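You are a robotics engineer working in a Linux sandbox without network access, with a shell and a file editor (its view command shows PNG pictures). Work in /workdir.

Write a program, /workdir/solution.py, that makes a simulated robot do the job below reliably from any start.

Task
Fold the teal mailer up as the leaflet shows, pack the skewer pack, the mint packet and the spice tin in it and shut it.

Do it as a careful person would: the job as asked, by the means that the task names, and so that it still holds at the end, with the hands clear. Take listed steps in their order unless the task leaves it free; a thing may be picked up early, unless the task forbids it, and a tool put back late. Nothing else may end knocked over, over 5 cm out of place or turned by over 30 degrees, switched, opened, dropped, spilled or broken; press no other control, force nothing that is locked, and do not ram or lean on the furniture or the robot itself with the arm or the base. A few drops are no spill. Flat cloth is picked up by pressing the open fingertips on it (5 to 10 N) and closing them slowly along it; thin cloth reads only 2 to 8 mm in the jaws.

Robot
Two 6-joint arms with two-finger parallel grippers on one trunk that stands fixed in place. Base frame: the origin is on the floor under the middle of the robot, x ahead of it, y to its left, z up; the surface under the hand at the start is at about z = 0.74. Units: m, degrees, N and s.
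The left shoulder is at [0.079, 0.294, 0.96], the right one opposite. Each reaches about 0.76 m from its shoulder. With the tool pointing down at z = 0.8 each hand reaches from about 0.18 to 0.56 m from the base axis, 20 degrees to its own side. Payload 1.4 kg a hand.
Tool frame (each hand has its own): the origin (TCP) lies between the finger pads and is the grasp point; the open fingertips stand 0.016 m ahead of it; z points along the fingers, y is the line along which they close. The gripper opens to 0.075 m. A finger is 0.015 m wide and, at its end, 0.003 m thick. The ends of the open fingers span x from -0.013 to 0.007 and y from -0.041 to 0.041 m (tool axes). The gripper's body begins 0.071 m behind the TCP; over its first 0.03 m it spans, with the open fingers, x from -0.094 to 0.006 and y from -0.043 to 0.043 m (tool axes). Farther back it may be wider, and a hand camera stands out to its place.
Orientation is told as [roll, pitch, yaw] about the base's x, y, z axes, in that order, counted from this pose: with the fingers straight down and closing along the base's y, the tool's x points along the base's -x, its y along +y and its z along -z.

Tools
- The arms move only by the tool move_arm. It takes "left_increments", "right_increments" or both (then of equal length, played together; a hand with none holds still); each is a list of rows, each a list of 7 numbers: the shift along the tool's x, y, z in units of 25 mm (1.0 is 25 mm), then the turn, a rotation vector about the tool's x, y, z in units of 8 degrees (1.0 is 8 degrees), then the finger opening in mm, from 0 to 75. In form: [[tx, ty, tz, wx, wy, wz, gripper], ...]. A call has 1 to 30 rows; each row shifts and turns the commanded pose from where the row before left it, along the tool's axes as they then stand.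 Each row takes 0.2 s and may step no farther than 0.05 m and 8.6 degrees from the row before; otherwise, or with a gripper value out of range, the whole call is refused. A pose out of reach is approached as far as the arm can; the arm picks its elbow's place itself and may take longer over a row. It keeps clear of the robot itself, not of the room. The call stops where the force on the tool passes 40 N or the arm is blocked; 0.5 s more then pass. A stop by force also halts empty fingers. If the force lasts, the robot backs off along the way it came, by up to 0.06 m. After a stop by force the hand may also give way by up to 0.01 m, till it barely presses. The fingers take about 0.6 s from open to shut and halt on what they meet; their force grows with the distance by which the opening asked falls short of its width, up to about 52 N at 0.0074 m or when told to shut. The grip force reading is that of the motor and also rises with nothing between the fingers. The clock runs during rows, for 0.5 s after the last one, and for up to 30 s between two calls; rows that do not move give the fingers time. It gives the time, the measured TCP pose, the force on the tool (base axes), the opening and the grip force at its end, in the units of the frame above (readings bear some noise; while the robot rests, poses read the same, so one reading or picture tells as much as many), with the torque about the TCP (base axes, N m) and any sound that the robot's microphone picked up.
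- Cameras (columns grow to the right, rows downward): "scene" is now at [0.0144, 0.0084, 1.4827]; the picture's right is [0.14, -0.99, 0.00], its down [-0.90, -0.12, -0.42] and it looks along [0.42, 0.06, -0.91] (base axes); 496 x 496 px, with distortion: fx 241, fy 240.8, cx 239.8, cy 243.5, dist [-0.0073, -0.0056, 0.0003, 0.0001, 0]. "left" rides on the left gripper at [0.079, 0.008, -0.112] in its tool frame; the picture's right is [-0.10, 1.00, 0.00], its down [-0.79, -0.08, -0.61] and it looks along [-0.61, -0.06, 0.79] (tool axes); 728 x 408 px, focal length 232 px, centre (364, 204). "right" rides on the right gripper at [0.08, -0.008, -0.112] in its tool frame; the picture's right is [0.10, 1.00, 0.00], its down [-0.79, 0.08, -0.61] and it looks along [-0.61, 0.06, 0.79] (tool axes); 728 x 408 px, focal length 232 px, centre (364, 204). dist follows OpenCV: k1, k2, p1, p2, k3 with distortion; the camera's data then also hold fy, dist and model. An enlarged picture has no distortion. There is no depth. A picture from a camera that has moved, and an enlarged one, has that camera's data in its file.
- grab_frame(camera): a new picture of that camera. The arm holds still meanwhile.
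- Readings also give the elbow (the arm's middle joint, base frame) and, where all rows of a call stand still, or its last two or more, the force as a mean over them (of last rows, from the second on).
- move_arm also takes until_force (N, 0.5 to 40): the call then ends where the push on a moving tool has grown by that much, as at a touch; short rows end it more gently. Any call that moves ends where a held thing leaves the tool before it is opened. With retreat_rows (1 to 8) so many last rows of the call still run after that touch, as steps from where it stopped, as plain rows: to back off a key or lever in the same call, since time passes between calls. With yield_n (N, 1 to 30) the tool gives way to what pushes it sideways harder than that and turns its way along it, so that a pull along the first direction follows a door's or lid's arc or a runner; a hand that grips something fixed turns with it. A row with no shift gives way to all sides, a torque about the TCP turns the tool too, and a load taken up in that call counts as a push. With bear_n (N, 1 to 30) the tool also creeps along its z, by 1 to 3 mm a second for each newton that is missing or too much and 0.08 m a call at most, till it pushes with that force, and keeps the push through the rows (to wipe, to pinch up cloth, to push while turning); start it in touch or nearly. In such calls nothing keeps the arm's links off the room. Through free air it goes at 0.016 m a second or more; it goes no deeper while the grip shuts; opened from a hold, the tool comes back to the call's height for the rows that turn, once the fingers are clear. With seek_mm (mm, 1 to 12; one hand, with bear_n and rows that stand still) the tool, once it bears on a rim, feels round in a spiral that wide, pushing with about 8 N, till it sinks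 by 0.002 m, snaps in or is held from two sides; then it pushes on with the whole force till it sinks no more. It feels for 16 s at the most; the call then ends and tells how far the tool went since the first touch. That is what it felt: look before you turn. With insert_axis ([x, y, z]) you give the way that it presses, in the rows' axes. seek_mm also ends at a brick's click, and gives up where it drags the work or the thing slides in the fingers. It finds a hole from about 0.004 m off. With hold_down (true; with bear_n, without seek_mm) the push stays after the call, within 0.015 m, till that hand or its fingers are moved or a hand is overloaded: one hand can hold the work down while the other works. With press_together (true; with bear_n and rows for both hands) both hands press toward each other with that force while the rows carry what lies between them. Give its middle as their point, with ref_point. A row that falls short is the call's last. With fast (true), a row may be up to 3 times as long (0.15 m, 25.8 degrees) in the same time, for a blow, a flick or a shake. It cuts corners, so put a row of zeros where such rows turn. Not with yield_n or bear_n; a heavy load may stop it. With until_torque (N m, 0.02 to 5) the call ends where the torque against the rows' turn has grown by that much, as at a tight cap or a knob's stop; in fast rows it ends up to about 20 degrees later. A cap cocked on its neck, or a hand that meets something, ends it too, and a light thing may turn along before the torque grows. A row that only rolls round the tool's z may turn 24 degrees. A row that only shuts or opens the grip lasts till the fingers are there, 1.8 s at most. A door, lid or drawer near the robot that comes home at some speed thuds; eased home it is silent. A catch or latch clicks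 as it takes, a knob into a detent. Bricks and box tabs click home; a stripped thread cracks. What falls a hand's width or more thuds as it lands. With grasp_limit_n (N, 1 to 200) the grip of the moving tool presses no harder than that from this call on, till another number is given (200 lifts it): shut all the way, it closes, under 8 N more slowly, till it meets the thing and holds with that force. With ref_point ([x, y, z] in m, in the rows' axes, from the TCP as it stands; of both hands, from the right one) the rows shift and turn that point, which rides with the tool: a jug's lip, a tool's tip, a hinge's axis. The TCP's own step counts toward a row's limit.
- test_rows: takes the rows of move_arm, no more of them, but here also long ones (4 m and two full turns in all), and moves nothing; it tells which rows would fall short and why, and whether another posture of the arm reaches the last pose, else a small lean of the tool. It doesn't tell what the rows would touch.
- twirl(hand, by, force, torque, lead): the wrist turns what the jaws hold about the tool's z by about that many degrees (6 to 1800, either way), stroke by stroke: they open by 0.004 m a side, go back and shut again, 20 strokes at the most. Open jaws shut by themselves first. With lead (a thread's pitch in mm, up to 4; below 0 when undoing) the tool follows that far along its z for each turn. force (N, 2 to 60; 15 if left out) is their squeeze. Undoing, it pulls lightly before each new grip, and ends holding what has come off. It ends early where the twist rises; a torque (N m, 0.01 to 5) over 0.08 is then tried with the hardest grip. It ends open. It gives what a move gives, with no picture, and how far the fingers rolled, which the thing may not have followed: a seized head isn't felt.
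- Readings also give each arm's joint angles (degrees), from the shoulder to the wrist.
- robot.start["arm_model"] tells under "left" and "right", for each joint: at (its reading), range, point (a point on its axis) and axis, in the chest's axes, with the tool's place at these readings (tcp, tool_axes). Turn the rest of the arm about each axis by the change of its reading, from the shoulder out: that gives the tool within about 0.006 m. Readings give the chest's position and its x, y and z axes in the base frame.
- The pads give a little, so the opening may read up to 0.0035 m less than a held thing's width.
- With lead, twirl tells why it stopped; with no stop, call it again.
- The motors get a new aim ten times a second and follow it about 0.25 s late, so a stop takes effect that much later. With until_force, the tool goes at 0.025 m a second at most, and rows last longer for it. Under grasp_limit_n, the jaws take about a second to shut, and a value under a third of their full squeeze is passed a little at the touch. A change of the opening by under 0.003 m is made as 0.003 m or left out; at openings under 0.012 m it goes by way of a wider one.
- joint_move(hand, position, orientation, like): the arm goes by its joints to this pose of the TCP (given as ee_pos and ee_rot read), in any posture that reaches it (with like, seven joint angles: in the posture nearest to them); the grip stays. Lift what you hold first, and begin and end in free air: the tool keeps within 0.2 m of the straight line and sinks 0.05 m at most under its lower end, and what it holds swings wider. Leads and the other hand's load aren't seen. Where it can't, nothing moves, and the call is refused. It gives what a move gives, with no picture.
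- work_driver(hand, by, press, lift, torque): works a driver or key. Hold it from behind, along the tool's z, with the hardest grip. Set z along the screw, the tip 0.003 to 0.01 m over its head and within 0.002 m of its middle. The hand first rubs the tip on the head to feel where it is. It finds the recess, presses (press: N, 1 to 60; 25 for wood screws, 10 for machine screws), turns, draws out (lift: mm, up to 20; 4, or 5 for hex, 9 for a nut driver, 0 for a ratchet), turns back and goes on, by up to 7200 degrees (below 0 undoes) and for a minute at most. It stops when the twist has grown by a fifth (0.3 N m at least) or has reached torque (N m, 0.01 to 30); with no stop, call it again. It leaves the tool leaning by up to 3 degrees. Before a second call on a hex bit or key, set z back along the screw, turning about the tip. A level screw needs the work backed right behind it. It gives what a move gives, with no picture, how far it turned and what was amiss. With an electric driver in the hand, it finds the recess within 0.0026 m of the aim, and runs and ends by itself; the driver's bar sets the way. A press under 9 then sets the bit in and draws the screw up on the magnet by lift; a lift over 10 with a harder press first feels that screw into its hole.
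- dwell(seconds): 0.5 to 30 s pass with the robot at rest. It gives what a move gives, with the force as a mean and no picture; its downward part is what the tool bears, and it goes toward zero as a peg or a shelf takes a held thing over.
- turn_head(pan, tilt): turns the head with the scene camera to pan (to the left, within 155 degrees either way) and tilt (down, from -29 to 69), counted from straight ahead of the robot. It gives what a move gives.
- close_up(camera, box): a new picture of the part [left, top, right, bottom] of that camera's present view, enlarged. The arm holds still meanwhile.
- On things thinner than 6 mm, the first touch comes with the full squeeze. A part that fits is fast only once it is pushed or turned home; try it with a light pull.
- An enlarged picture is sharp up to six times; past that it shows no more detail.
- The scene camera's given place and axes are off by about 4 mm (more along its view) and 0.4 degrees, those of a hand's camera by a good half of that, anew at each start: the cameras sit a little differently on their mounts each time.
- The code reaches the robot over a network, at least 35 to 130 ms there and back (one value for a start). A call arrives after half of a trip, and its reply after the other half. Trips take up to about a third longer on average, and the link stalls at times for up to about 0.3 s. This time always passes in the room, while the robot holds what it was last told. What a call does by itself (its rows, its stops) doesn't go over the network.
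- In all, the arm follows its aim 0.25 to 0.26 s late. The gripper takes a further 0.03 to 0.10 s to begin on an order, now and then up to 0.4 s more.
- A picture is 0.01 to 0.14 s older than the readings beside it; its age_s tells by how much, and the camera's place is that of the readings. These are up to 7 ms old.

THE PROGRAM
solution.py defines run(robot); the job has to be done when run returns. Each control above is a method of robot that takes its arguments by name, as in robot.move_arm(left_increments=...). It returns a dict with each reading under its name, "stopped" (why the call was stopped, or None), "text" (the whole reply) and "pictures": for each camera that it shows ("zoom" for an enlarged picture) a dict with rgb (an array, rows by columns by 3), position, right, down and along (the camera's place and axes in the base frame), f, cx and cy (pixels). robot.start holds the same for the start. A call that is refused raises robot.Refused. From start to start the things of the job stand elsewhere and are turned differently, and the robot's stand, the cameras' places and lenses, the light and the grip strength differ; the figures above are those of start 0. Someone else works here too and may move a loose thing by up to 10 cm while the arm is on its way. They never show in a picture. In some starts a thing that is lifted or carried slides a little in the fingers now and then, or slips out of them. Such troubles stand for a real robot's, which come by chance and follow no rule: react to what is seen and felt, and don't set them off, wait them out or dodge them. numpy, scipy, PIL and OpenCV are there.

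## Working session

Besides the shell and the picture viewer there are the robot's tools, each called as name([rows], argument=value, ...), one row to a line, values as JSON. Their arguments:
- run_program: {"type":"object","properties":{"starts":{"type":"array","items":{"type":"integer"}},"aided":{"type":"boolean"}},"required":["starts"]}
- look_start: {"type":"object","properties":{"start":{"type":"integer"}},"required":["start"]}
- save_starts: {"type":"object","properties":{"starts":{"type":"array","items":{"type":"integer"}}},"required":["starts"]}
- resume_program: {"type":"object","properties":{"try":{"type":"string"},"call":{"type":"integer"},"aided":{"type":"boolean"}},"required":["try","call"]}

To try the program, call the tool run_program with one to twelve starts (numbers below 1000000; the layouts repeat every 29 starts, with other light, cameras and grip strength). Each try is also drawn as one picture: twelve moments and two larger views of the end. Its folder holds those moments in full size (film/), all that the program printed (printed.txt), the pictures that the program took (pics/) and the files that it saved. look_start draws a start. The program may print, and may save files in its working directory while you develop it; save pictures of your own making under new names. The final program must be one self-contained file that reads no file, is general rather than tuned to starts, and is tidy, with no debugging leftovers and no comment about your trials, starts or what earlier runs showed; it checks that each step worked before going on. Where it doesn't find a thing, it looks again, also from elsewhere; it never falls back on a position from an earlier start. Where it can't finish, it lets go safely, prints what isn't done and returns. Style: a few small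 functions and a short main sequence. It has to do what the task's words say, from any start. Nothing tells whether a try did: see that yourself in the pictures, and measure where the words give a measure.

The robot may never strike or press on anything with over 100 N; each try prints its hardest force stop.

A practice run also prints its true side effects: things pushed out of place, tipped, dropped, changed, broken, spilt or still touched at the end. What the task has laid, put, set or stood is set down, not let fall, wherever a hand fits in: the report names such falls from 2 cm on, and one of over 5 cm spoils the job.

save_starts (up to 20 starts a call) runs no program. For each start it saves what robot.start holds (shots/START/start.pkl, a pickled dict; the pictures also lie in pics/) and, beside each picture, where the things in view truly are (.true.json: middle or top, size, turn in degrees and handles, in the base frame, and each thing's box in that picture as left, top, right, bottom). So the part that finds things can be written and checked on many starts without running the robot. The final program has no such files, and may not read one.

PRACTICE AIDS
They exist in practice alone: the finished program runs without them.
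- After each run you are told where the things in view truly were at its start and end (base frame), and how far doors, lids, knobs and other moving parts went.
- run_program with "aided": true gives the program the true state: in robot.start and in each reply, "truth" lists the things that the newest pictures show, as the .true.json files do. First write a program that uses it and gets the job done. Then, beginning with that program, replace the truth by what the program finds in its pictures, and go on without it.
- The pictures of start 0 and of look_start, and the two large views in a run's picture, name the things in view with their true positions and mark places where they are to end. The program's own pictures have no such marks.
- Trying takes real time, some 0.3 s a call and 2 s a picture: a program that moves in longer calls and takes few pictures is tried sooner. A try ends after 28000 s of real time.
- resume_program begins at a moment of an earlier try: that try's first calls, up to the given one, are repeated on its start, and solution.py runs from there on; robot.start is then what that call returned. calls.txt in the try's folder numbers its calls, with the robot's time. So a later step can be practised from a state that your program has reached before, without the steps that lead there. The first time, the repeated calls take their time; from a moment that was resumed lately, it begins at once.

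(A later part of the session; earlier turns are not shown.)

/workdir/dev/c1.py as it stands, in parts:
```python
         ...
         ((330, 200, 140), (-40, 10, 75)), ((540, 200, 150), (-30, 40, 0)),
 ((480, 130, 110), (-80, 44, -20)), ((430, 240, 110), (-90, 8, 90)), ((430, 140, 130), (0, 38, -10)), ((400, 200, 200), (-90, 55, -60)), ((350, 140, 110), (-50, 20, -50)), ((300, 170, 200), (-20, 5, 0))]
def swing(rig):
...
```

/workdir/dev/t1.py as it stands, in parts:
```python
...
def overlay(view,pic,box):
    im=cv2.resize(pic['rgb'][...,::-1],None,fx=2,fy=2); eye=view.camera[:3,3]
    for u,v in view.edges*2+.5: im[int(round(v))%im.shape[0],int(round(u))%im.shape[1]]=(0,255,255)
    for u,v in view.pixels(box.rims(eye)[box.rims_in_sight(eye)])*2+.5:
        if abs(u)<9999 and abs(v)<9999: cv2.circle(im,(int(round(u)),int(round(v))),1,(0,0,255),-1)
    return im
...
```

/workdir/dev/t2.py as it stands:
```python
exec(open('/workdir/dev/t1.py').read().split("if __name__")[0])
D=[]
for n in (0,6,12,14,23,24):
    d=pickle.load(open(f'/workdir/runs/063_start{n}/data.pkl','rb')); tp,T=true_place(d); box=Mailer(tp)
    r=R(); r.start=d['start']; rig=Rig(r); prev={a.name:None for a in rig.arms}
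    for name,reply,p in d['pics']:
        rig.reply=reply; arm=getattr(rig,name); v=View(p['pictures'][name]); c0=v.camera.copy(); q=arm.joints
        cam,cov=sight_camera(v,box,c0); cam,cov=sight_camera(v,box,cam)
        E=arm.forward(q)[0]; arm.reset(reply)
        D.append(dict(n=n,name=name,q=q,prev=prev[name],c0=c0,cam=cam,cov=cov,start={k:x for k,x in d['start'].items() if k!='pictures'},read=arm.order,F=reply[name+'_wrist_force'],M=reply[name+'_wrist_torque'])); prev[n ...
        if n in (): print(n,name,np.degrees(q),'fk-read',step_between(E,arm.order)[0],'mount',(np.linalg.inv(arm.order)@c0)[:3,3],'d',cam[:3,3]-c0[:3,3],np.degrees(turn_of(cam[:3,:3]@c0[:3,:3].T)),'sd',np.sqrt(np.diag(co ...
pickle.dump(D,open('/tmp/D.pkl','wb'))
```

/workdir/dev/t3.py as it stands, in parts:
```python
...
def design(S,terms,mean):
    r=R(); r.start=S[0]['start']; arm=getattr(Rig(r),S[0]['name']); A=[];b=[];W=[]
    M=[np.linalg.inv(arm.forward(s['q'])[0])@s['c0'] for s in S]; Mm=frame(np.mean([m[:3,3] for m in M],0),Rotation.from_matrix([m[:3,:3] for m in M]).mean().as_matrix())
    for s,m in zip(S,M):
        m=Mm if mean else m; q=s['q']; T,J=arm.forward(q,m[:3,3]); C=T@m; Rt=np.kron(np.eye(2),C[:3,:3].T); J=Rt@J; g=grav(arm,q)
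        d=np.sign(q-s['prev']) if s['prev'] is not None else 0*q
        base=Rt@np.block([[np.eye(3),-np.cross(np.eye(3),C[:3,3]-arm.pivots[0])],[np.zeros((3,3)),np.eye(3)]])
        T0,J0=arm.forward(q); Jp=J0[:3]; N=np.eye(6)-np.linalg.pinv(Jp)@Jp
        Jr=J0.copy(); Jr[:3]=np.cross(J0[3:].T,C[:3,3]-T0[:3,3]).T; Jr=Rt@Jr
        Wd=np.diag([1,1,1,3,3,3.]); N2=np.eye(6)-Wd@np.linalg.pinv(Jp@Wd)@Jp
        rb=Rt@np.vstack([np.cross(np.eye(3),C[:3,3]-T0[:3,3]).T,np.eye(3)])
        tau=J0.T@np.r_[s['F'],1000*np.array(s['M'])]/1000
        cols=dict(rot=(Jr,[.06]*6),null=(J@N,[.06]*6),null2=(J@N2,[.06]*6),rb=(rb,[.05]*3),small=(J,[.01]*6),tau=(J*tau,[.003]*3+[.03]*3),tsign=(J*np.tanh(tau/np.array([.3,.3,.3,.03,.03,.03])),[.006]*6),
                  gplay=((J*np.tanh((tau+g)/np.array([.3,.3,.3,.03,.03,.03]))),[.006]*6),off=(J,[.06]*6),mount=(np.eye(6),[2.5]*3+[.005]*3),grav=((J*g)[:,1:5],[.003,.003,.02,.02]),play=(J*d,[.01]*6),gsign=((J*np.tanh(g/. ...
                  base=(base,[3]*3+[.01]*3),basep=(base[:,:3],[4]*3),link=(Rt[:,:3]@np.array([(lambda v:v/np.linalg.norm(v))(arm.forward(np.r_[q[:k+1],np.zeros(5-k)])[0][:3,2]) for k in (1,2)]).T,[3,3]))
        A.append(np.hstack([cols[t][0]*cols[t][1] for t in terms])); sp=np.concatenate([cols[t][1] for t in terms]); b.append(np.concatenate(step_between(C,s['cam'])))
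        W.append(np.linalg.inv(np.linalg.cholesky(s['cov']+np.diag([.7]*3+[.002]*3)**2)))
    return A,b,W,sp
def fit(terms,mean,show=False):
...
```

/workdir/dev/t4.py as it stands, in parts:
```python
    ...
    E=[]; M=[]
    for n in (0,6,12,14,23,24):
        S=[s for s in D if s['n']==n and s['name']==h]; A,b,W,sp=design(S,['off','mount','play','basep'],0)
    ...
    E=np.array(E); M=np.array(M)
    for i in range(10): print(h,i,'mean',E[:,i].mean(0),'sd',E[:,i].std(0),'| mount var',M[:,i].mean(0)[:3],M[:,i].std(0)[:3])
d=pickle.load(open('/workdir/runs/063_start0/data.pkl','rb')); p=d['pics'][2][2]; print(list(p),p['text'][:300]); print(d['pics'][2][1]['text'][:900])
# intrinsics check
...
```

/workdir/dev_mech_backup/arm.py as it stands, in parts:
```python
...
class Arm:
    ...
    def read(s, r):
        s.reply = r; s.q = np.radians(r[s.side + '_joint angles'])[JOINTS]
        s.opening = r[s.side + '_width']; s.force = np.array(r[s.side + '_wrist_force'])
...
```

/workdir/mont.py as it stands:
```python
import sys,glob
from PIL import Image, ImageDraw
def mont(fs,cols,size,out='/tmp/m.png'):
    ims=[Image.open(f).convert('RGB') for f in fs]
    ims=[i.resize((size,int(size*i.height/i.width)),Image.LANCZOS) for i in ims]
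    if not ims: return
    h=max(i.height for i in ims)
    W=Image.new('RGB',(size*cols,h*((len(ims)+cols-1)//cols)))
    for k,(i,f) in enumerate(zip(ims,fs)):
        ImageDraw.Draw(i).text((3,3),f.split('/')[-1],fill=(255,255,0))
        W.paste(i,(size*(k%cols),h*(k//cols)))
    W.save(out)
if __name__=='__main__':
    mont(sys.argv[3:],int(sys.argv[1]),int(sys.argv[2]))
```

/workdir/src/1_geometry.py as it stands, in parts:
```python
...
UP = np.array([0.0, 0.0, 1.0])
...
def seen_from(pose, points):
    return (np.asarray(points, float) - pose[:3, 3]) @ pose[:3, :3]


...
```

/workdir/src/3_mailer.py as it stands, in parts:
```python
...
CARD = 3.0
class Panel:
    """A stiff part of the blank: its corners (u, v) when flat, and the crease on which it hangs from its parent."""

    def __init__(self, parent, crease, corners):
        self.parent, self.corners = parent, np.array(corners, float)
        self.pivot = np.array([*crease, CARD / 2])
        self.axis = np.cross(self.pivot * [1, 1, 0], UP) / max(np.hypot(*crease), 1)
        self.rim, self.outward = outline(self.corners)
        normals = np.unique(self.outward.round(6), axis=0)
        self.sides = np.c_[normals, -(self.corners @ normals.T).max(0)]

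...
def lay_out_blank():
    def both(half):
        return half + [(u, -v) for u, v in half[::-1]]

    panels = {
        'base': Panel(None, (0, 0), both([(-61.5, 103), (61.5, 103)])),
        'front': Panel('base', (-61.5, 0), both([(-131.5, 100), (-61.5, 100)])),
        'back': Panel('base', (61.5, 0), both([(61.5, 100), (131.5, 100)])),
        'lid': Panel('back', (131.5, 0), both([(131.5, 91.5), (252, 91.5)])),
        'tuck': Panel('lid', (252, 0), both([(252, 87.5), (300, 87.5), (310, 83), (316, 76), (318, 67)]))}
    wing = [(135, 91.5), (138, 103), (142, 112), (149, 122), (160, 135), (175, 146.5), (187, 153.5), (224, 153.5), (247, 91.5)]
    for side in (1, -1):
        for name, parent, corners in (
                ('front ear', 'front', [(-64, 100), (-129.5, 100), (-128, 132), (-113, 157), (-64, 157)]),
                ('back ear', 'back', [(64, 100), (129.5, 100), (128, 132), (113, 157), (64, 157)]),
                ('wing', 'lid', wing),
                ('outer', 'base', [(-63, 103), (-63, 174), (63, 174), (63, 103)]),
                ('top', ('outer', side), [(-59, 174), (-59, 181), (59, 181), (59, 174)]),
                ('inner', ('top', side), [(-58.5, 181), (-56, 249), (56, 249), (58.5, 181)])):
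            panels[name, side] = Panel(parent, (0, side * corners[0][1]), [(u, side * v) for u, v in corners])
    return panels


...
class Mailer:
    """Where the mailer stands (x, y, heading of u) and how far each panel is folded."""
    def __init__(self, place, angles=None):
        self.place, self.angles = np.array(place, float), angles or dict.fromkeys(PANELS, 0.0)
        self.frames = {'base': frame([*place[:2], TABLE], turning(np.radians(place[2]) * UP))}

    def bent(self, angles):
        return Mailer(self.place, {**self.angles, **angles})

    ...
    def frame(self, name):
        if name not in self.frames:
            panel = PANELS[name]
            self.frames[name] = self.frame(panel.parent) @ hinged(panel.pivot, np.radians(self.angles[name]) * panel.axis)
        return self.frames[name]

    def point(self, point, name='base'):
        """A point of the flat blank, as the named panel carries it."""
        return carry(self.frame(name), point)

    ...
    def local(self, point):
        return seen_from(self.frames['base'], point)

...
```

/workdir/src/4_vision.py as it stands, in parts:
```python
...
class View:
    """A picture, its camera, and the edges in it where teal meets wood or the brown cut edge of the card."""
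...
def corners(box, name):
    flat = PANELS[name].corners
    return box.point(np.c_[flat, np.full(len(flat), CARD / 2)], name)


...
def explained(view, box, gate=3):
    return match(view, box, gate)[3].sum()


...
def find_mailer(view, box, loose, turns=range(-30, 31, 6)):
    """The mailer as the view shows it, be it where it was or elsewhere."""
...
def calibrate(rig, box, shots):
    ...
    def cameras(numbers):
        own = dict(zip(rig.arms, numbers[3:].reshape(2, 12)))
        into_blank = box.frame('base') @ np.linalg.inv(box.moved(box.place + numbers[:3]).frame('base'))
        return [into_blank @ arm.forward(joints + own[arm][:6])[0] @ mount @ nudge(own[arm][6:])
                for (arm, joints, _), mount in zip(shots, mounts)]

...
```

```bash
cd /workdir && python3 - <<'E'
s=open('dev/c1.py').read()
s=s.replace("((400, 200, 200), (-90, 55, -60)), ","((430, 170, 160), (-60, 40, -30)), ")
open('dev/c1.py','w').write(s)
E
cat src/*.py dev/c1.py > solution.py; python3 dev/mock2.py 0 2>&1 | tail -20 | cut -c1-200
```

```text
UNREACHABLE run:643<<module>:87 left [439. 223. 865.] [-0.08 -0.25 -0.96] [  15.   23.  103.   50.   82. -115.]
run:643<<module>:87 leaned 23 left[  15.   23.  103.   50.   82. -115.]
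Traceback (most recent call last):
  File "/workdir/dev/mock2.py", line 87, in <module>
    try: run(r)
         ~~~^^^
  File "solution.py", line 643, in run
  File "solution.py", line 212, in route
  File "/workdir/dev/mock2.py", line 46, in solve
    try: q = _solve(a, T, q, *k, **kw)
             ~~~~~~^^^^^^^^^^^^^^^^^^^
  File "solution.py", line 195, in solve
  File "solution.py", line 27, in expect
    if k != 'l1': note('table', X[:, 2].min() - 740, 8, a.name + ' ' + k)
    ^^^^^^^^^^^^^^^^^^^^
Trouble: a pose is out of reach
```

```bash
cd /workdir && sed -i 's/((430, 240, 110), (-90, 8, 90))/((430, 240, 110), (-90, 8, -90))/' dev/c1.py && cat src/*.py dev/c1.py > solution.py; python3 dev/mock2.py 0 2>&1 | tail -20 | cut -c1-200
```

```text
mock ok 59 s
```

run_program(starts=[0,6,23], aided=true)

```text
start 0: the program ran to its end; ended at 73 s after 70 calls; force stops 0; side effects: none; picture: runs/065_start0/film.png
truly, at the start (base frame, m): teal mailer middle [0.424, 0.016, 0.741], turned -90.0 degrees; skewer pack middle [0.3, -0.295, 0.748], turned -112.0 degrees; teal mailer inside top [0.428, 0.016, 0.743], turned -90.0 degrees; mint packet middle [0.284, 0.262, 0.748], turned -157.0 degrees; spice tin middle [0.228, 0.411, 0.748], turned -64.0 degrees; teal mailer left front ear middle [0.329, 0.144, 0.741], turned to -0.0 degrees (shut 90.0, open 0.0); teal mailer front wall middle [0.327, 0.017, 0.741], turned to 0.0 degrees (shut 90.0, open 0.0); teal mailer right front ear middle [0.327, -0.111, 0.741], turned to -0.0 degrees (shut 90.0, open 0.0); teal mailer left wall top middle [0.425, 0.194, 0.741], turned to 0.0 degrees (shut 90.0, open 0.0); teal mailer left inner wall middle [0.425, 0.232, 0.741], turned to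 0.0 degrees (shut 90.0, open 0.0); teal mailer left outer wall middle [0.425, 0.155, 0.741], turned to 0.0 degrees (shut 90.0, open 0.0); teal mailer right outer wall middle [0.423, -0.123, 0.741], turned to 0.0 degrees (shut 90.0, open 0.0); teal mailer right wall top middle [0.423, -0.162, 0.741], turned to 0.0 degrees (shut 90.0, open 0.0); teal mailer left back ear middle [0.52, 0.143, 0.741], turned to 0.0 degrees (shut 90.0, open 0.0); teal mailer right inner wall middle [0.422, -0.2, 0.741], turned to 0.0 degrees (shut 90.0, open 0.0); teal mailer right back ear middle [0.519, -0.112, 0.741], turned to 0.0 degrees (shut 90.0, open 0.0)
truly, at the end (base frame, m): teal mailer middle [0.424, 0.016, 0.741], turned -90.0 degrees; skewer pack middle [0.3, -0.295, 0.748], turned -112.0 degrees; teal mailer inside top [0.428, 0.016, 0.743], turned -90.0 degrees; mint packet middle [0.284, 0.262, 0.748], turned -157.0 degrees; spice tin middle [0.228, 0.411, 0.748], turned -64.0 degrees; teal mailer left front ear middle [0.329, 0.144, 0.741], turned to -0.0 degrees (shut 90.0, open 0.0); teal mailer right front ear middle [0.327, -0.111, 0.741], turned to -0.0 degrees (shut 90.0, open 0.0); teal mailer right wall top middle [0.423, -0.162, 0.741], turned to 0.0 degrees (shut 90.0, open 0.0); teal mailer right inner wall middle [0.422, -0.2, 0.741], turned to 0.0 degrees (shut 90.0, open 0.0); teal mailer left outer wall middle [0.425, 0.155, 0.741], turned to 0.0 degrees (shut 90.0, open 0.0); teal mailer left wall top middle [0.425, 0.194, 0.741], turned to 0.0 degrees (shut 90.0, open 0.0); teal mailer right outer wall middle [0.423, -0.123, 0.741], turned to 0.0 degrees (shut 90.0, open 0.0); teal mailer left inner wall middle [0.425, 0.232, 0.741], turned to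 0.0 degrees (shut 90.0, open 0.0); teal mailer front wall middle [0.327, 0.017, 0.741], turned to 0.0 degrees (shut 90.0, open 0.0); teal mailer left back ear middle [0.52, 0.143, 0.741], turned to 0.0 degrees (shut 90.0, open 0.0); teal mailer right back ear middle [0.519, -0.112, 0.741], turned to 0.0 degrees (shut 90.0, open 0.0)
truly, parts that move: teal mailer left front ear turns from 90 (shut) to 0 (open) degrees: -0 at the start, -0 to -0 on the way, -0 at the end; teal mailer front wall turns from 90 (shut) to 0 (open) degrees: 0 at the start, 0 to 0 on the way, 0 at the end; teal mailer right front ear turns from 90 (shut) to 0 (open) degrees: -0 at the start, -0 to -0 on the way, -0 at the end; teal mailer left wall top turns from 90 (shut) to 0 (open) degrees: 0 at the start, 0 to 0 on the way, 0 at the end; teal mailer left inner wall turns from 90 (shut) to 0 (open) degrees: 0 at the start, 0 to 0 on the way, 0 at the end; teal mailer left outer wall turns from 90 (shut) to 0 (open) degrees: 0 at the start, 0 to 0 on the way, 0 at the end; teal mailer right outer wall turns from 90 (shut) to 0 (open) degrees: 0 at the start, 0 to 0 on the way, 0 at the end; teal mailer right wall top turns from 90 (shut) to 0 (open) degrees: 0 at the start, 0 to 0 on the way, 0 at the end

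start 6: the program ran to its end; ended at 71 s after 70 calls; force stops 0; side effects: none; picture: runs/065_start6/film.png
truly, at the start (base frame, m): teal mailer middle [0.46, -0.041, 0.741], turned 80.0 degrees; skewer pack middle [0.382, -0.5, 0.748], turned -1.0 degrees; teal mailer inside top [0.456, -0.041, 0.743], turned 80.0 degrees; mint packet middle [0.421, 0.279, 0.748], turned -42.0 degrees; spice tin middle [0.278, 0.358, 0.748], turned 36.0 degrees; teal mailer left back ear middle [0.343, -0.149, 0.741], turned to 0.0 degrees (shut 90.0, open 0.0); teal mailer right back ear middle [0.389, 0.102, 0.741], turned to 0.0 degrees (shut 90.0, open 0.0); teal mailer left outer wall middle [0.435, -0.178, 0.741], turned to 0.0 degrees (shut 90.0, open 0.0); teal mailer left wall top middle [0.428, -0.216, 0.741], turned to 0.0 degrees (shut 90.0, open 0.0); teal mailer right lid wing middle [0.292, 0.11, 0.741], turned to 0.0 degrees (shut 90.0, open 0.0); teal mailer left inner wall middle [0.421, -0.254, 0.741], turned to 0.0 degrees (shut 90.0, open 0.0); teal mailer left lid wing middle [0.249, -0.123, 0.741], turned to 0.0 degrees (shut 90.0, open 0.0); teal mailer back wall middle [0.365, -0.024, 0.741], turned to -0.0 degrees (shut 90.0, open 0.0); teal mailer right wall top middle [0.492, 0.134, 0.741], turned to 0.0 degrees (shut 90.0, open 0.0); teal mailer right inner wall middle [0.499, 0.171, 0.741], turned to 0.0 degrees (shut 90.0, open 0.0); teal mailer right outer wall middle [0.485, 0.095, 0.741], turned to 0.0 degrees (shut 90.0, open 0.0)
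truly, at the end (base frame, m): teal mailer middle [0.46, -0.041, 0.741], turned 80.0 degrees; skewer pack middle [0.382, -0.5, 0.748], turned -1.0 degrees; teal mailer inside top [0.456, -0.041, 0.743], turned 80.0 degrees; mint packet middle [0.421, 0.279, 0.748], turned -42.0 degrees; spice tin middle [0.278, 0.358, 0.748], turned 36.0 degrees; teal mailer left back ear middle [0.343, -0.149, 0.741], turned to 0.0 degrees (shut 90.0, open 0.0); teal mailer right lid wing middle [0.292, 0.11, 0.741], turned to 0.0 degrees (shut 90.0, open 0.0); teal mailer left lid wing middle [0.249, -0.123, 0.741], turned to 0.0 degrees (shut 90.0, open 0.0); teal mailer right back ear middle [0.389, 0.102, 0.741], turned to 0.0 degrees (shut 90.0, open 0.0); teal mailer left outer wall middle [0.435, -0.178, 0.741], turned to 0.0 degrees (shut 90.0, open 0.0); teal mailer left wall top middle [0.428, -0.216, 0.741], turned to 0.0 degrees (shut 90.0, open 0.0); teal mailer left inner wall middle [0.421, -0.254, 0.741], turned to 0.0 degrees (shut 90.0, open 0.0); teal mailer back wall middle [0.365, -0.024, 0.741], turned to -0.0 degrees (shut 90.0, open 0.0); teal mailer lid middle [0.271, -0.006, 0.741], turned to -0.0 degrees (shut 90.0, open 0.0); teal mailer right wall top middle [0.492, 0.134, 0.741], turned to 0.0 degrees (shut 90.0, open 0.0); teal mailer tuck flap middle [0.181, 0.01, 0.741], turned to -0.0 degrees (shut 90.0, open 0.0)
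truly, parts that move: teal mailer left back ear turns from 90 (shut) to 0 (open) degrees: 0 at the start, 0 to 0 on the way, 0 at the end; teal mailer right back ear turns from 90 (shut) to 0 (open) degrees: 0 at the start, 0 to 0 on the way, 0 at the end; teal mailer left outer wall turns from 90 (shut) to 0 (open) degrees: 0 at the start, 0 to 0 on the way, 0 at the end; teal mailer left wall top turns from 90 (shut) to 0 (open) degrees: 0 at the start, 0 to 0 on the way, 0 at the end; teal mailer right lid wing turns from 90 (shut) to 0 (open) degrees: 0 at the start, 0 to 0 on the way, 0 at the end; teal mailer left inner wall turns from 90 (shut) to 0 (open) degrees: 0 at the start, 0 to 0 on the way, 0 at the end; teal mailer left lid wing turns from 90 (shut) to 0 (open) degrees: 0 at the start, 0 to 0 on the way, 0 at the end; teal mailer back wall turns from 90 (shut) to 0 (open) degrees: -0 at the start, -0 to -0 on the way, -0 at the end

start 23: the program ran to its end; ended at 73 s after 70 calls; force stops 0; side effects: none; picture: runs/065_start23/film.png
truly, at the start (base frame, m): teal mailer middle [0.488, 0.293, 0.741], turned 179.0 degrees; skewer pack middle [0.474, -0.168, 0.748], turned 47.0 degrees; teal mailer inside top [0.488, 0.289, 0.743], turned 179.0 degrees; mint packet middle [0.507, 0.525, 0.748], turned 98.0 degrees; spice tin middle [0.307, 0.529, 0.748], turned -102.0 degrees; teal mailer right front ear middle [0.362, 0.391, 0.741], turned to -0.0 degrees (shut 90.0, open 0.0); teal mailer right lid wing middle [0.366, 0.102, 0.741], turned to 0.0 degrees (shut 90.0, open 0.0); teal mailer right wall top middle [0.31, 0.296, 0.741], turned to 0.0 degrees (shut 90.0, open 0.0); teal mailer right inner wall middle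 [0.272, 0.297, 0.741], turned to 0.0 degrees (shut 90.0, open 0.0); teal mailer right outer wall middle [0.349, 0.295, 0.741], turned to -0.0 degrees (shut 90.0, open 0.0); teal mailer right back ear middle [0.358, 0.199, 0.741], turned to 0.0 degrees (shut 90.0, open 0.0); teal mailer tuck flap middle [0.483, 0.009, 0.741], turned to -0.0 degrees (shut 90.0, open 0.0); teal mailer front wall middle [0.49, 0.389, 0.741], turned to 0.0 degrees (shut 90.0, open 0.0); teal mailer lid middle [0.484, 0.1, 0.741], turned to -0.0 degrees (shut 90.0, open 0.0); teal mailer back wall middle [0.486, 0.196, 0.741], turned to -0.0 degrees (shut 90.0, open 0.0); teal mailer left front ear middle [0.617, 0.386, 0.741], turned to -0.0 degrees (shut 90.0, open 0.0)
truly, at the end (base frame, m): teal mailer middle [0.488, 0.293, 0.741], turned 179.0 degrees; skewer pack middle [0.474, -0.168, 0.748], turned 47.0 degrees; teal mailer inside top [0.488, 0.289, 0.743], turned 179.0 degrees; mint packet middle [0.507, 0.525, 0.748], turned 98.0 degrees; spice tin middle [0.307, 0.529, 0.748], turned -102.0 degrees; teal mailer right back ear middle [0.358, 0.199, 0.741], turned to 0.0 degrees (shut 90.0, open 0.0); teal mailer right lid wing middle [0.366, 0.102, 0.741], turned to 0.0 degrees (shut 90.0, open 0.0); teal mailer right wall top middle [0.31, 0.296, 0.741], turned to 0.0 degrees (shut 90.0, open 0.0); teal mailer right inner wall middle [0.272, 0.297, 0.741], turned to 0.0 degrees (shut 90.0, open 0.0); teal mailer right outer wall middle [0.349, 0.295, 0.741], turned to -0.0 degrees (shut 90.0, open 0.0); teal mailer back wall middle [0.486, 0.196, 0.741], turned to -0.0 degrees (shut 90.0, open 0.0); teal mailer lid middle [0.484, 0.1, 0.741], turned to -0.0 degrees (shut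 90.0, open 0.0); teal mailer right front ear middle [0.362, 0.391, 0.741], turned to -0.0 degrees (shut 90.0, open 0.0); teal mailer tuck flap middle [0.483, 0.009, 0.741], turned to -0.0 degrees (shut 90.0, open 0.0); teal mailer front wall middle [0.49, 0.389, 0.741], turned to 0.0 degrees (shut 90.0, open 0.0); teal mailer left lid wing middle [0.603, 0.098, 0.741], turned to 0.0 degrees (shut 90.0, open 0.0)
truly, parts that move: teal mailer right front ear turns from 90 (shut) to 0 (open) degrees: -0 at the start, -0 to -0 on the way, -0 at the end; teal mailer right lid wing turns from 90 (shut) to 0 (open) degrees: 0 at the start, 0 to 0 on the way, 0 at the end; teal mailer right wall top turns from 90 (shut) to 0 (open) degrees: 0 at the start, 0 to 0 on the way, 0 at the end; teal mailer right inner wall turns from 90 (shut) to 0 (open) degrees: 0 at the start, 0 to 0 on the way, 0 at the end; teal mailer right outer wall turns from 90 (shut) to 0 (open) degrees: -0 at the start, -0 to -0 on the way, -0 at the end; teal mailer right back ear turns from 90 (shut) to 0 (open) degrees: 0 at the start, 0 to 0 on the way, 0 at the end; teal mailer tuck flap turns from 90 (shut) to 0 (open) degrees: -0 at the start, -0 to -0 on the way, -0 at the end; teal mailer front wall turns from 90 (shut) to 0 (open) degrees: 0 at the start, 0 to 0 on the way, 0 at the end
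```

```bash
cd /workdir && sed -i 's/(0,6,12,14,23,24)/(0,6,23)/; s/063_start/065_start/' dev/t1.py dev/t2.py dev/t3.py dev/t4.py && sed -i 's/range(10)/range(len(S))/g' dev/t3.py && python3 dev/t1.py && python3 dev/t2.py && python3 dev/t3.py && python3 - <<'E'
exec(open('/workdir/dev/t3.py').read().split("if __name__=='__main__':\n  for mean")[0])
for t in (['off','mount','play','basep'],['off','mount','play','basep','grav'],['off','mount','play','basep','scale'],['off','mount','play','basep','link'],['off','mount','play','basep','tau']): fit(t,0)
fit(['off','basep','play'],0,True)
E
```

```text
0 [424.   16.   -0.4] wide [ 4.9 -1.2 -0.1] 374 426 0.4
  zoom [ 4.6 -1.2 -0.1] 818 946 0.5
  cal [10.7 -6.8 -1. ] [ 1.1 -0.9  0.8 -4.7  0.3 -1.2] [-0.7 -0.5  0.5 -1.3  1.5  2.2] 8.8
   ['0.89', '0.88', '0.90', '0.95', '0.90', '0.94', '0.90', '0.95', '0.92', '0.91', '0.91', '0.93', '0.87', '0.88', '0.86', '0.86', '0.93', '0.91', '0.94', '0.94', '0.80', '0.88', '0.91', '0.95', '0.87', '0.94', '0.93', '0.94', '0.87', '0.88', '0.89', '0.89']
6 [460.  -41.  169.6] wide [4.5 2.9 0.5] 232 338 0.4
  zoom [5.6 2.7 0.1] 622 836 0.5
  cal [5.  9.2 1.3] [-2.1 -0.2  0.3  0.9 -1.1  1.9] [ 1.  -1.3  1.  -3.2 -0.3 -0.8] 8.5
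   ['0.80', '0.70', '0.81', '0.67', '0.77', '0.66', '0.73', '0.86', '0.76', '0.79', '0.73', '0.74', '0.83', '0.85', '0.76', '0.68', '0.73', '0.73', '0.72', '0.76', '0.87', '0.77', '0.74', '0.71', '0.69', '0.78', '0.79', '0.80', '0.80', '0.74', '0.80', '0.71']
23 [488.  293.  -91.1] wide [5.2 0.2 0.5] 191 348 0.4
  zoom [ 4.5 -0.6  0.2] 493 812 0.5
  cal [-6.7  5.3  0.5] [ 0.1  0.2  0.1  1.1  2.  -1. ] [ 0.2 -0.7  0.6  0.2 -0.1  0.9] 8.5
   ['0.85', '0.85', '0.92', '0.86', '0.91', '0.81', '0.91', '0.88', '0.90', '0.85', '0.67', '0.94', '0.73', '0.91', '0.91', '0.86', '0.83', '0.90', '0.86', '0.88', '0.82', '0.91', '0.76', '0.92', '0.93', '0.90', '0.80', '0.88', '0.78', '0.85', '0.85', '0.85']
['off', 'mount'] 0 chi 1.63 loo [2.   2.45 2.05 0.3  0.34 0.2 ]
['off', 'mount'] 1 chi 1.67 loo [2.08 2.5  2.08 0.3  0.35 0.21]
['off', 'mount', 'grav'] 0 chi 1.46 loo [2.01 2.28 1.98 0.28 0.35 0.24]
['off', 'mount', 'play'] 0 chi 1.34 loo [1.81 2.32 2.06 0.26 0.31 0.2 ]
['off', 'mount', 'gsign'] 0 chi 1.59 loo [1.98 2.46 2.05 0.3  0.34 0.22]
['off', 'mount', 'scale'] 0 chi 1.4 loo [1.86 2.24 1.95 0.28 0.34 0.26]
['off', 'mount', 'base'] 0 chi 1.12 loo [1.67 1.81 1.71 0.25 0.3  0.16]
['off', 'mount', 'basep'] 0 chi 1.19 loo [1.66 1.79 1.71 0.25 0.34 0.17]
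['off', 'mount', 'link'] 0 chi 1.5 loo [1.95 2.19 2.06 0.26 0.35 0.17]
['off', 'mount', 'play', 'basep'] 0 chi 0.89 loo [1.46 1.63 1.65 0.21 0.29 0.17]
['off', 'mount', 'play', 'basep', 'grav'] 0 chi 0.86 loo [1.43 1.6  1.67 0.22 0.3  0.17]
['off', 'mount', 'play', 'basep', 'scale'] 0 chi 0.84 loo [1.47 1.61 1.6  0.22 0.31 0.18]
['off', 'mount', 'play', 'basep', 'link'] 0 chi 0.89 loo [1.45 1.64 1.65 0.21 0.29 0.17]
['off', 'mount', 'play', 'basep', 'tau'] 0 chi 0.86 loo [1.44 1.65 1.64 0.21 0.3  0.18]
0 left [ -0.09  -1.     1.    -4.49   0.21  -1.34 -15.66   0.34   0.14  -0.14  -0.08  -0.11  -0.16  -0.16  -0.09]
0 right [ 0.15 -0.89  0.7  -1.06  1.37  2.05 -4.72  1.48 -0.72 -0.17 -0.03 -0.05 -0.16 -0.07 -0.15]
6 left [-0.59 -0.06 -0.55  1.75 -1.02  2.07  0.5   1.99 -1.18 -0.17 -0.11 -0.02 -0.19 -0.04 -0.04]
6 right [ -0.38  -0.98   0.27  -2.8   -0.38  -0.85 -12.69  -0.51  -1.36  -0.16  -0.02  -0.02  -0.09   0.11  -0.12]
23 left [ 0.5   0.65 -1.25  1.91  1.97 -1.1   4.31  0.68 -2.99 -0.11 -0.08  0.02 -0.09  0.05 -0.1 ]
23 right [ 0.    0.27 -0.01 -0.16 -0.3   1.25 -3.65 -7.78  3.74 -0.17 -0.03 -0.02 -0.18 -0.15 -0.05]
['off', 'basep', 'play'] 0 chi 1.28 loo [2.15 1.82 2.11 0.24 0.3  0.19]
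```

```bash
cd /workdir && python3 - <<'E'
exec(open('/workdir/dev/t3.py').read().split("if __name__=='__main__':\n  for mean")[0])
for t in (['rot','mount','play'],['rot','small','mount','play'],['null','small','mount','play'],['null2','small','mount','play'],['rb','small','mount','play'],['rot','off','mount','play'],['off','mount','play','base'],['off','mount','play','basep','rb'],['off','mount','play','basep','rot'],['off','mount','play','base','link','scale','grav']): fit(t,0)
src=open('/workdir/dev/t3.py').read().split("if __name__=='__main__':\n  for mean")[0].replace("basep=(base[:,:3],[4]*3)","basep=(base[:,:3],[15]*3)")
exec(src)
fit(['off','basep','play','mount'],0,True)
fit(['off','basep','play','mount','grav'],0,True)
E
```

```text
['rot', 'mount', 'play'] 0 chi 1.81 loo [2.44 3.41 2.42 0.27 0.31 0.2 ]
['rot', 'small', 'mount', 'play'] 0 chi 1.16 loo [1.6  2.25 1.9  0.22 0.3  0.18]
['null', 'small', 'mount', 'play'] 0 chi 1.21 loo [1.67 2.23 1.86 0.24 0.31 0.23]
['null2', 'small', 'mount', 'play'] 0 chi 1.22 loo [1.65 2.26 1.87 0.25 0.32 0.25]
['rb', 'small', 'mount', 'play'] 0 chi 1.17 loo [1.49 2.1  1.81 0.25 0.29 0.21]
['rot', 'off', 'mount', 'play'] 0 chi 1.13 loo [1.62 2.1  1.92 0.22 0.3  0.18]
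['off', 'mount', 'play', 'base'] 0 chi 0.83 loo [1.45 1.65 1.6  0.22 0.27 0.15]
['off', 'mount', 'play', 'basep', 'rb'] 0 chi 0.79 loo [1.43 1.62 1.54 0.22 0.27 0.15]
['off', 'mount', 'play', 'basep', 'rot'] 0 chi 0.85 loo [1.45 1.59 1.64 0.21 0.3  0.17]
['off', 'mount', 'play', 'base', 'link', 'scale', 'grav'] 0 chi 0.73 loo [1.46 1.61 1.5  0.2  0.27 0.17]
0 left [ -0.08  -1.07   0.46  -4.03   0.31  -1.33 -15.76  -1.96  -3.16  -0.14  -0.05  -0.09  -0.13  -0.06  -0.14   2.18  -0.1   -2.76   0.12  -0.08  -0.14]
0 right [ 0.1  -1.1   0.57 -0.73  1.48  1.99 -3.38  3.13 -4.4  -0.15 -0.04 -0.05 -0.13 -0.   -0.18  0.04  1.09 -2.7  -0.    0.11  0.1 ]
6 left [-0.65 -0.73 -0.42  2.17 -1.07  2.02  3.49 -0.18 -7.84 -0.14 -0.04 -0.   -0.11  0.07 -0.09 -0.15  2.67 -3.8   0.14  0.02  0.01]
6 right [ -0.16  -0.93   0.09  -2.56  -0.32  -0.71 -12.82  -0.69  -1.44  -0.18  -0.02  -0.04  -0.12   0.05  -0.12  -1.64  -0.7   -0.06  -0.22  -0.05   0.02]
23 left [ 0.8  -0.01 -0.67  2.05  1.98 -0.9   6.68 -0.61 -4.89 -0.13 -0.02 -0.01 -0.13 -0.03 -0.12  3.3   0.95 -1.05 -0.13  0.13 -0.01]
23 right [ 0.04 -0.27 -0.59  0.9  -0.05  1.21 -0.91 -4.51 -2.81 -0.13  0.01  0.03 -0.14  0.01 -0.03 -1.59 -0.42 -5.   -0.    0.14  0.19]
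['off', 'basep', 'play', 'mount'] 0 chi 0.89 loo [1.48 1.63 1.64 0.21 0.29 0.17]
0 left [ -0.17  -1.67   0.45  -3.95   0.29  -1.42 -15.19  -2.52  -4.4   -0.14  -0.07  -0.07  -0.05  -0.05  -0.13   2.11  -0.06  -2.6    0.13  -0.11  -0.15   0.05   0.01   0.24   0.12]
0 right [ 0.07 -1.28  0.39 -0.67  1.5   1.96 -3.45  3.25 -5.18 -0.15 -0.04 -0.04 -0.08 -0.01 -0.17  0.07  1.09 -2.6  -0.    0.12  0.11  0.01  0.01  0.19 -0.1 ]
6 left [ -0.68  -1.22  -0.48   2.47  -1.02   1.98   3.62  -0.49 -10.27  -0.14  -0.05   0.02  -0.05   0.02  -0.07  -0.21   3.04  -3.88   0.15   0.03   0.02   0.04  -0.03   0.23  -0.45]
6 right [ -0.25  -1.76   0.23  -2.22  -0.31  -0.8  -12.1   -0.03  -4.14  -0.17  -0.02  -0.    -0.06   0.03  -0.1   -1.5   -0.35  -0.02  -0.22  -0.03   0.02   0.06  -0.04   0.24  -0.18]
23 left [ 0.72 -0.1  -0.75  2.27  1.99 -0.97  6.13 -0.72 -6.42 -0.14  0.    0.01 -0.04 -0.03 -0.1   3.16  0.63 -0.64 -0.14  0.09 -0.03  0.   -0.06  0.4   0.01]
23 right [-0.02 -0.21 -0.05  0.93 -0.09  1.16 -1.11 -4.38 -3.62 -0.13  0.03  0.01 -0.1   0.03 -0.02 -1.53 -0.67 -4.75  0.01  0.15  0.2  -0.02 -0.14  0.34  0.12]
['off', 'basep', 'play', 'mount', 'grav'] 0 chi 0.85 loo [1.45 1.6  1.65 0.23 0.3  0.16]
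```

```bash
cd /workdir
ls runs | tr '\n' ' '; ls runs/057_start0 runs/057_start0/pics runs/061_start0/pics; cat runs/057_start0/pics/*zoom*.json | head -c 900
```

```text
003_start0 004_start0 005_start0 005_start5 006_start3 006_start4 006_start6 007_start0 008_start0 009_start0 010_start0 011_start0 012_start0 013_start0 014_start0 015_start0 016_start0 017_start0 018_start0 019_start0 020_start0 021_start0 022_start0 023_start0 024_start0 025_start0 026_start0 027_start0 028_start0 029_start0 030_start0 031_start0 032_start0 033_start0 034_start0 035_start0 036_start0 037_start0 038_start0 039_start0 040_start0 041_start0 042_start0 043_start0 044_start0 045_start0 046_start0 047_start0 048_start0 049_start0 050_start0 051_start0 052_start0 053_start0 054_start0 055_start0 056_start0 057_start0 058_start0 059_start0 060_start0 061_start0 062_start0 063_start0 063_start12 063_start14 063_start23 063_start24 063_start6 064_start0 064_start12 064_start23 065_start0 065_start23 065_start6 runs/057_start0:
calls.txt
ck_locked-1.pkl
ck_rolled-1.pkl
film
film.png
log.txt
pics
printed.txt
solution.py

runs/057_start0/pics:
406_zoom.json
406_zoom.png

runs/061_start0/pics:
419_zoom.json
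419_zoom.png
438_zoom.json
438_zoom.png
466_zoom.json
466_zoom.png
481_zoom.json
481_zoom.png
483_zoom.json
483_zoom.png
485_zoom.json
485_zoom.png
487_zoom.json
487_zoom.png
489_zoom.json
489_zoom.png
491_zoom.json
491_zoom.png
502_zoom.json
502_zoom.png
{"position": [0.0144, 0.0084, 1.4827], "right": [0.1371, -0.9906, 0.0], "down": [-0.8993, -0.1245, -0.4191], "along": [0.4152, 0.0575, -0.9079], "f": 794.2, "cx": 191.0, "cy": 335.8, "age_s": 0.021}
```

```bash
cd /workdir && for r in 045 049 050 053 055 057 061 062; do echo == $r; ls runs/${r}_start0/pics/*.png | xargs -n1 basename | tr '\n' ' '; echo; grep -E "free|locked|raised|let go|later|square" runs/${r}_start0/log.txt | cut -c1-150; done; python3 mont.py 4 400 $(for r in 045 049 050 053 055 057 061 062; do ls runs/${r}_start0/pics/*zoom.png | tail -1; done)
```

```text
== 045
000_left.png 000_right.png 000_scene.png 046_zoom.png 048_zoom.png 057_zoom.png 064_zoom.png 
85 free front=84 x=423 tilt=12 |  
== 049
082_zoom.png 108_zoom.png 109_right.png 114_zoom.png 115_right.png 
143 free lO=0 |  
== 050
141_zoom.png 146_zoom.png 161_zoom.png 166_zoom.png 196_zoom.png 200_zoom.png 216_zoom.png 220_zoom.png 
186 free  |  
212 free  |  
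257 free  |  
283 free  |  
== 053
277_zoom.png 285_zoom.png 303_zoom.png 308_zoom.png 320_zoom.png 322_zoom.png 325_zoom.png 
353 square front=81 back=86 |  
376 raised  |  
== 055
336_zoom.png 345_zoom.png 
== 057
406_zoom.png 
502 locked lW=12 |  
== 061
419_zoom.png 438_zoom.png 466_zoom.png 481_zoom.png 483_zoom.png 485_zoom.png 487_zoom.png 489_zoom.png 491_zoom.png 502_zoom.png 
555 free  |  
558 let go  |  
599 free  |  
602 let go  |  
659 later lid=56 |  
== 062
501_zoom.png 
664 later  |  
```

View /tmp/m.png

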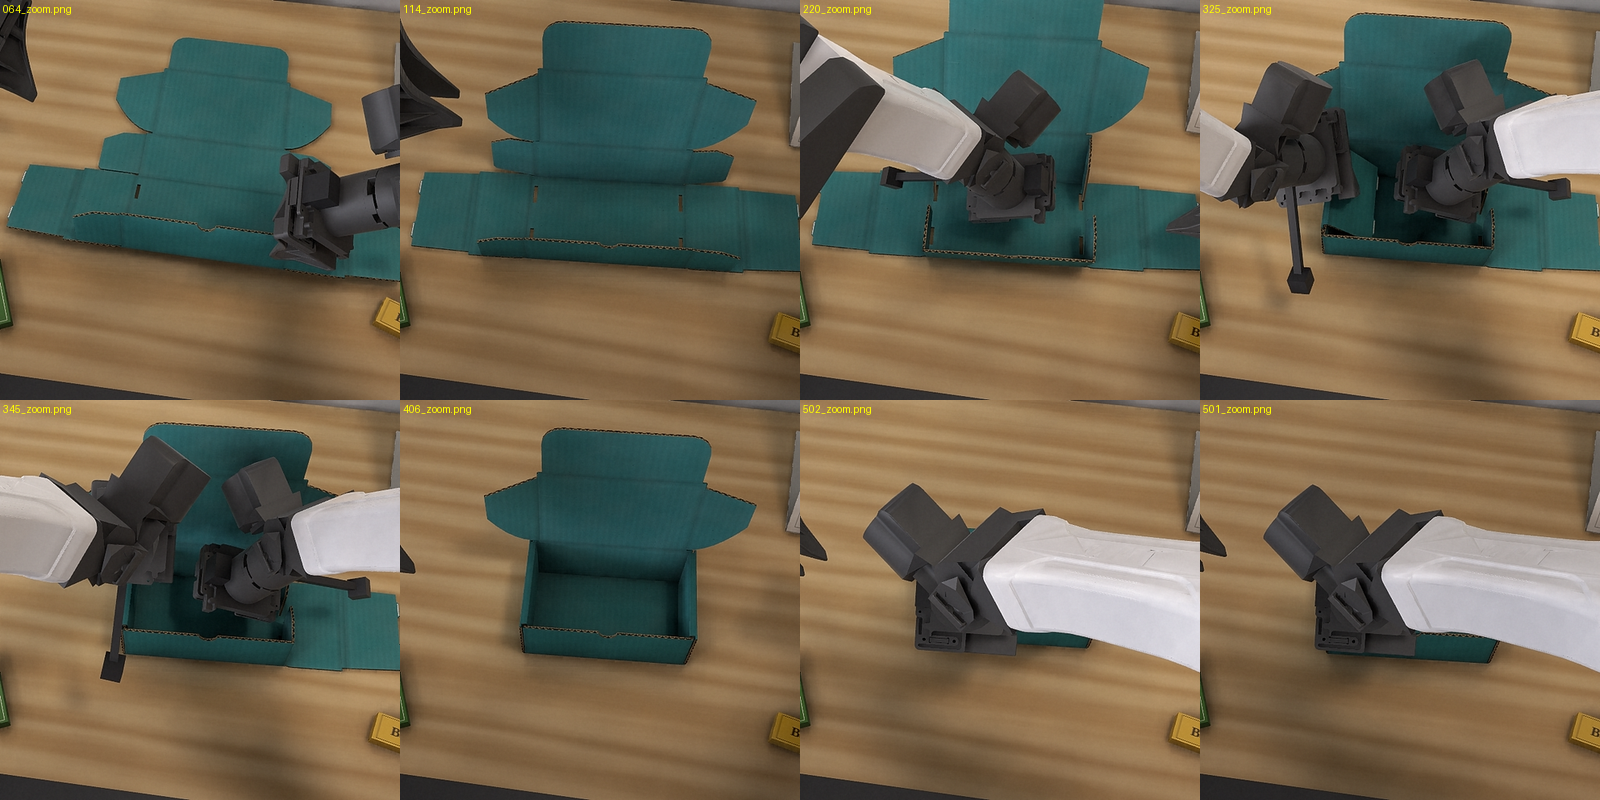

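```bash
cd /workdir && python3 - <<'E'
s=open('src/3_mailer.py').read()
s=s.replace("""    def __init__(self, parent, crease, corners):
        self.parent, self.corners = parent, np.array(corners, float)
        self.pivot = np.array([*crease, CARD / 2])
        self.axis = np.cross(self.pivot * [1, 1, 0], UP) / max(np.hypot(*crease), 1)
""","""    def __init__(self, parent, crease, corners):
        self.parent, self.corners = parent, np.array(corners, float)
        self.pivot = np.array([*crease, CARD / 2])
        self.axis = np.cross([*np.sign(crease) * np.sign(self.corners.mean(0) - crease) ** 2, 0], UP)
""")
s=s.replace("np.cross([*np.sign(crease) * np.sign(self.corners.mean(0) - crease) ** 2, 0], UP)","np.cross([*np.sign(self.corners.mean(0) - crease) * (self.pivot[:2] != 0), 0], UP)")
s=s.replace("'base': Panel(None, (0, 0), both(","'base': Panel('table', (61.5, 0), both(")
s=s.replace("self.frames = {'base': frame(","self.frames = {'table': frame(").replace("name='base'","name='table'").replace("seen_from(self.frames['base'], point)","seen_from(self.frames['table'], point)")
open('src/3_mailer.py','w').write(s)
s=open('src/4_vision.py').read()
s=s.replace("frame('base')","frame('table')")
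open('src/4_vision.py','w').write(s)
E
cat > dev/t5.py <<'E'
exec(open('/workdir/dev/t1.py').read().split("if __name__")[0])
import json
from PIL import Image
def load(f):
    d=json.load(open(f'/workdir/runs/{f}.json')); d['rgb']=np.array(Image.open(f'/workdir/runs/{f}.png').convert('RGB')); return d
def both(name,a): return {(name,1):a,(name,-1):a}
E4={**both('front ear',90),**both('back ear',90)}
def side(s): return {('outer',s):90,('top',s):90,('inner',s):90}
cases=[('045_start0/pics/064',dict(base=11,back=11,front=78),{'base':5,'back':5,'front':15}),
('049_start0/pics/114',dict(back=78,front=80),{'back':15,'front':8,'lid':8,'tuck':4,**both('wing',8),**both('back ear',8),**both('front ear',4)}),
('050_start0/pics/220',{**E4,'back':75,'front':75},{'back':15,'front':15,'lid':5,**both('back ear',10),**both('front ear',10)}),
('053_start0/pics/325',{**E4,'back':85,'front':85},{'back':6,'front':6,'lid':5}),
('057_start0/pics/406',{**E4,'back':88,'front':88,**side(1),**side(-1)},{'lid':8,'tuck':5,**both('wing',8),**both('outer',4),'front':3}),
('061_start0/pics/466',{**E4,'back':88,'front':88,**side(1),**side(-1),'tuck':55,**both('wing',90)},{'lid':8,'tuck':10,**both('wing',15)}),
]
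ims=[]
for f,ang,loose in cases:
    pic=load(f+'_zoom'); v=View(pic); t0=time.time(); box=find_mailer(v,Mailer([430,10,0]).bent(ang),loose)
    print(f,box.place,{k:round(box.angles[k]) for k in loose},round(explained(v,box)),len(v.edges),round(time.time()-t0,1)); ims.append(cv2.resize(overlay(v,pic,box),(660,660),interpolation=cv2.INTER_AREA))
cv2.imwrite('/tmp/m.png',np.vstack([np.hstack(ims[:3]),np.hstack(ims[3:])]))
E
python3 dev/t5.py; for r in 045_start0/ck_front 049_start0/ck_back 050_start0/ck_ears-1 057_start0/ck_locked-1 061_start0/ck_wing-1; do python3 - <<E
import pickle,numpy as np
b=pickle.load(open('runs/$r.pkl','rb'))['box']; P=b['place']; print('$r',(P[:2,3]*1000).round(),np.degrees(np.arctan2(P[1,0],P[0,0])).round(1),{k:round(v) for k,v in b['angle'].items() if abs(v)>1})
E
done
```

```text
045_start0/pics/064 [427.3  -0.1  -1. ] {'base': 12, 'back': 12, 'front': 81} 1079 1251 0.3
049_start0/pics/114 [435.7  -3.6   3.7] {'back': 85, 'front': 82, 'lid': 0, 'tuck': 1, ('wing', 1): 13, ('wing', -1): 0, ('back ear', 1): -11, ('back ear', -1): -11, ('front ear', 1): -1, ('front ear', -1): 0} 1353 1764 0.8
050_start0/pics/220 [437.2  -3.    3.7] {'back': 62, 'front': 69, 'lid': 2, ('back ear', 1): 95, ('back ear', -1): 95, ('front ear', 1): 93, ('front ear', -1): 90} 1053 1688 0.8
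053_start0/pics/325 [440.2  -2.7   2.7] {'back': 83, 'front': 81, 'lid': 0} 798 1067 0.3
057_start0/pics/406 [440.2  -2.6   3.2] {'lid': 1, 'tuck': 1, ('wing', 1): 12, ('wing', -1): 0, ('outer', 1): 88, ('outer', -1): 89, 'front': 90} 1020 1109 0.4
061_start0/pics/466 [449.    0.2   3.9] {'lid': 4, 'tuck': 55, ('wing', 1): 93, ('wing', -1): 99} 714 983 0.5
045_start0/ck_front [423.   0.] -1.0 {'front': 84, 'back': 11, ('front ear', 1): -1}
049_start0/ck_back [430.  -3.] 4.0 {'front': 84, 'back': 90, 'lid': -5, ('back ear', 1): -10, ('wing', 1): 13, ('back ear', -1): -10}
050_start0/ck_ears-1 [432.  -3.] 4.0 {'front': 70, 'back': 70, ('front ear', 1): 91, ('back ear', 1): 94, ('wing', 1): 13, ('front ear', -1): 90, ('back ear', -1): 96}
057_start0/ck_locked-1 [436.  -1.] 3.0 {'front': 88, 'back': 88, ('front ear', 1): 90, ('back ear', 1): 90, ('wing', 1): 12, ('outer', 1): 90, ('top', 1): 85, ('inner', 1): 94, ('front ear', -1): 90, ('back ear', -1): 90, ('outer', -1): 90, ('top', -1): 90, ('inner', -1): 90}
061_start0/ck_wing-1 [444.   0.] 4.0 {'front': 89, 'back': 90, 'tuck': 57, ('front ear', 1): 90, ('back ear', 1): 90, ('wing', 1): 92, ('outer', 1): 90, ('top', 1): 85, ('inner', 1): 94, ('front ear', -1): 90, ('back ear', -1): 90, ('wing', -1): 95, ('outer', -1): 90, ('top', -1): 90, ('inner', -1): 90}
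```

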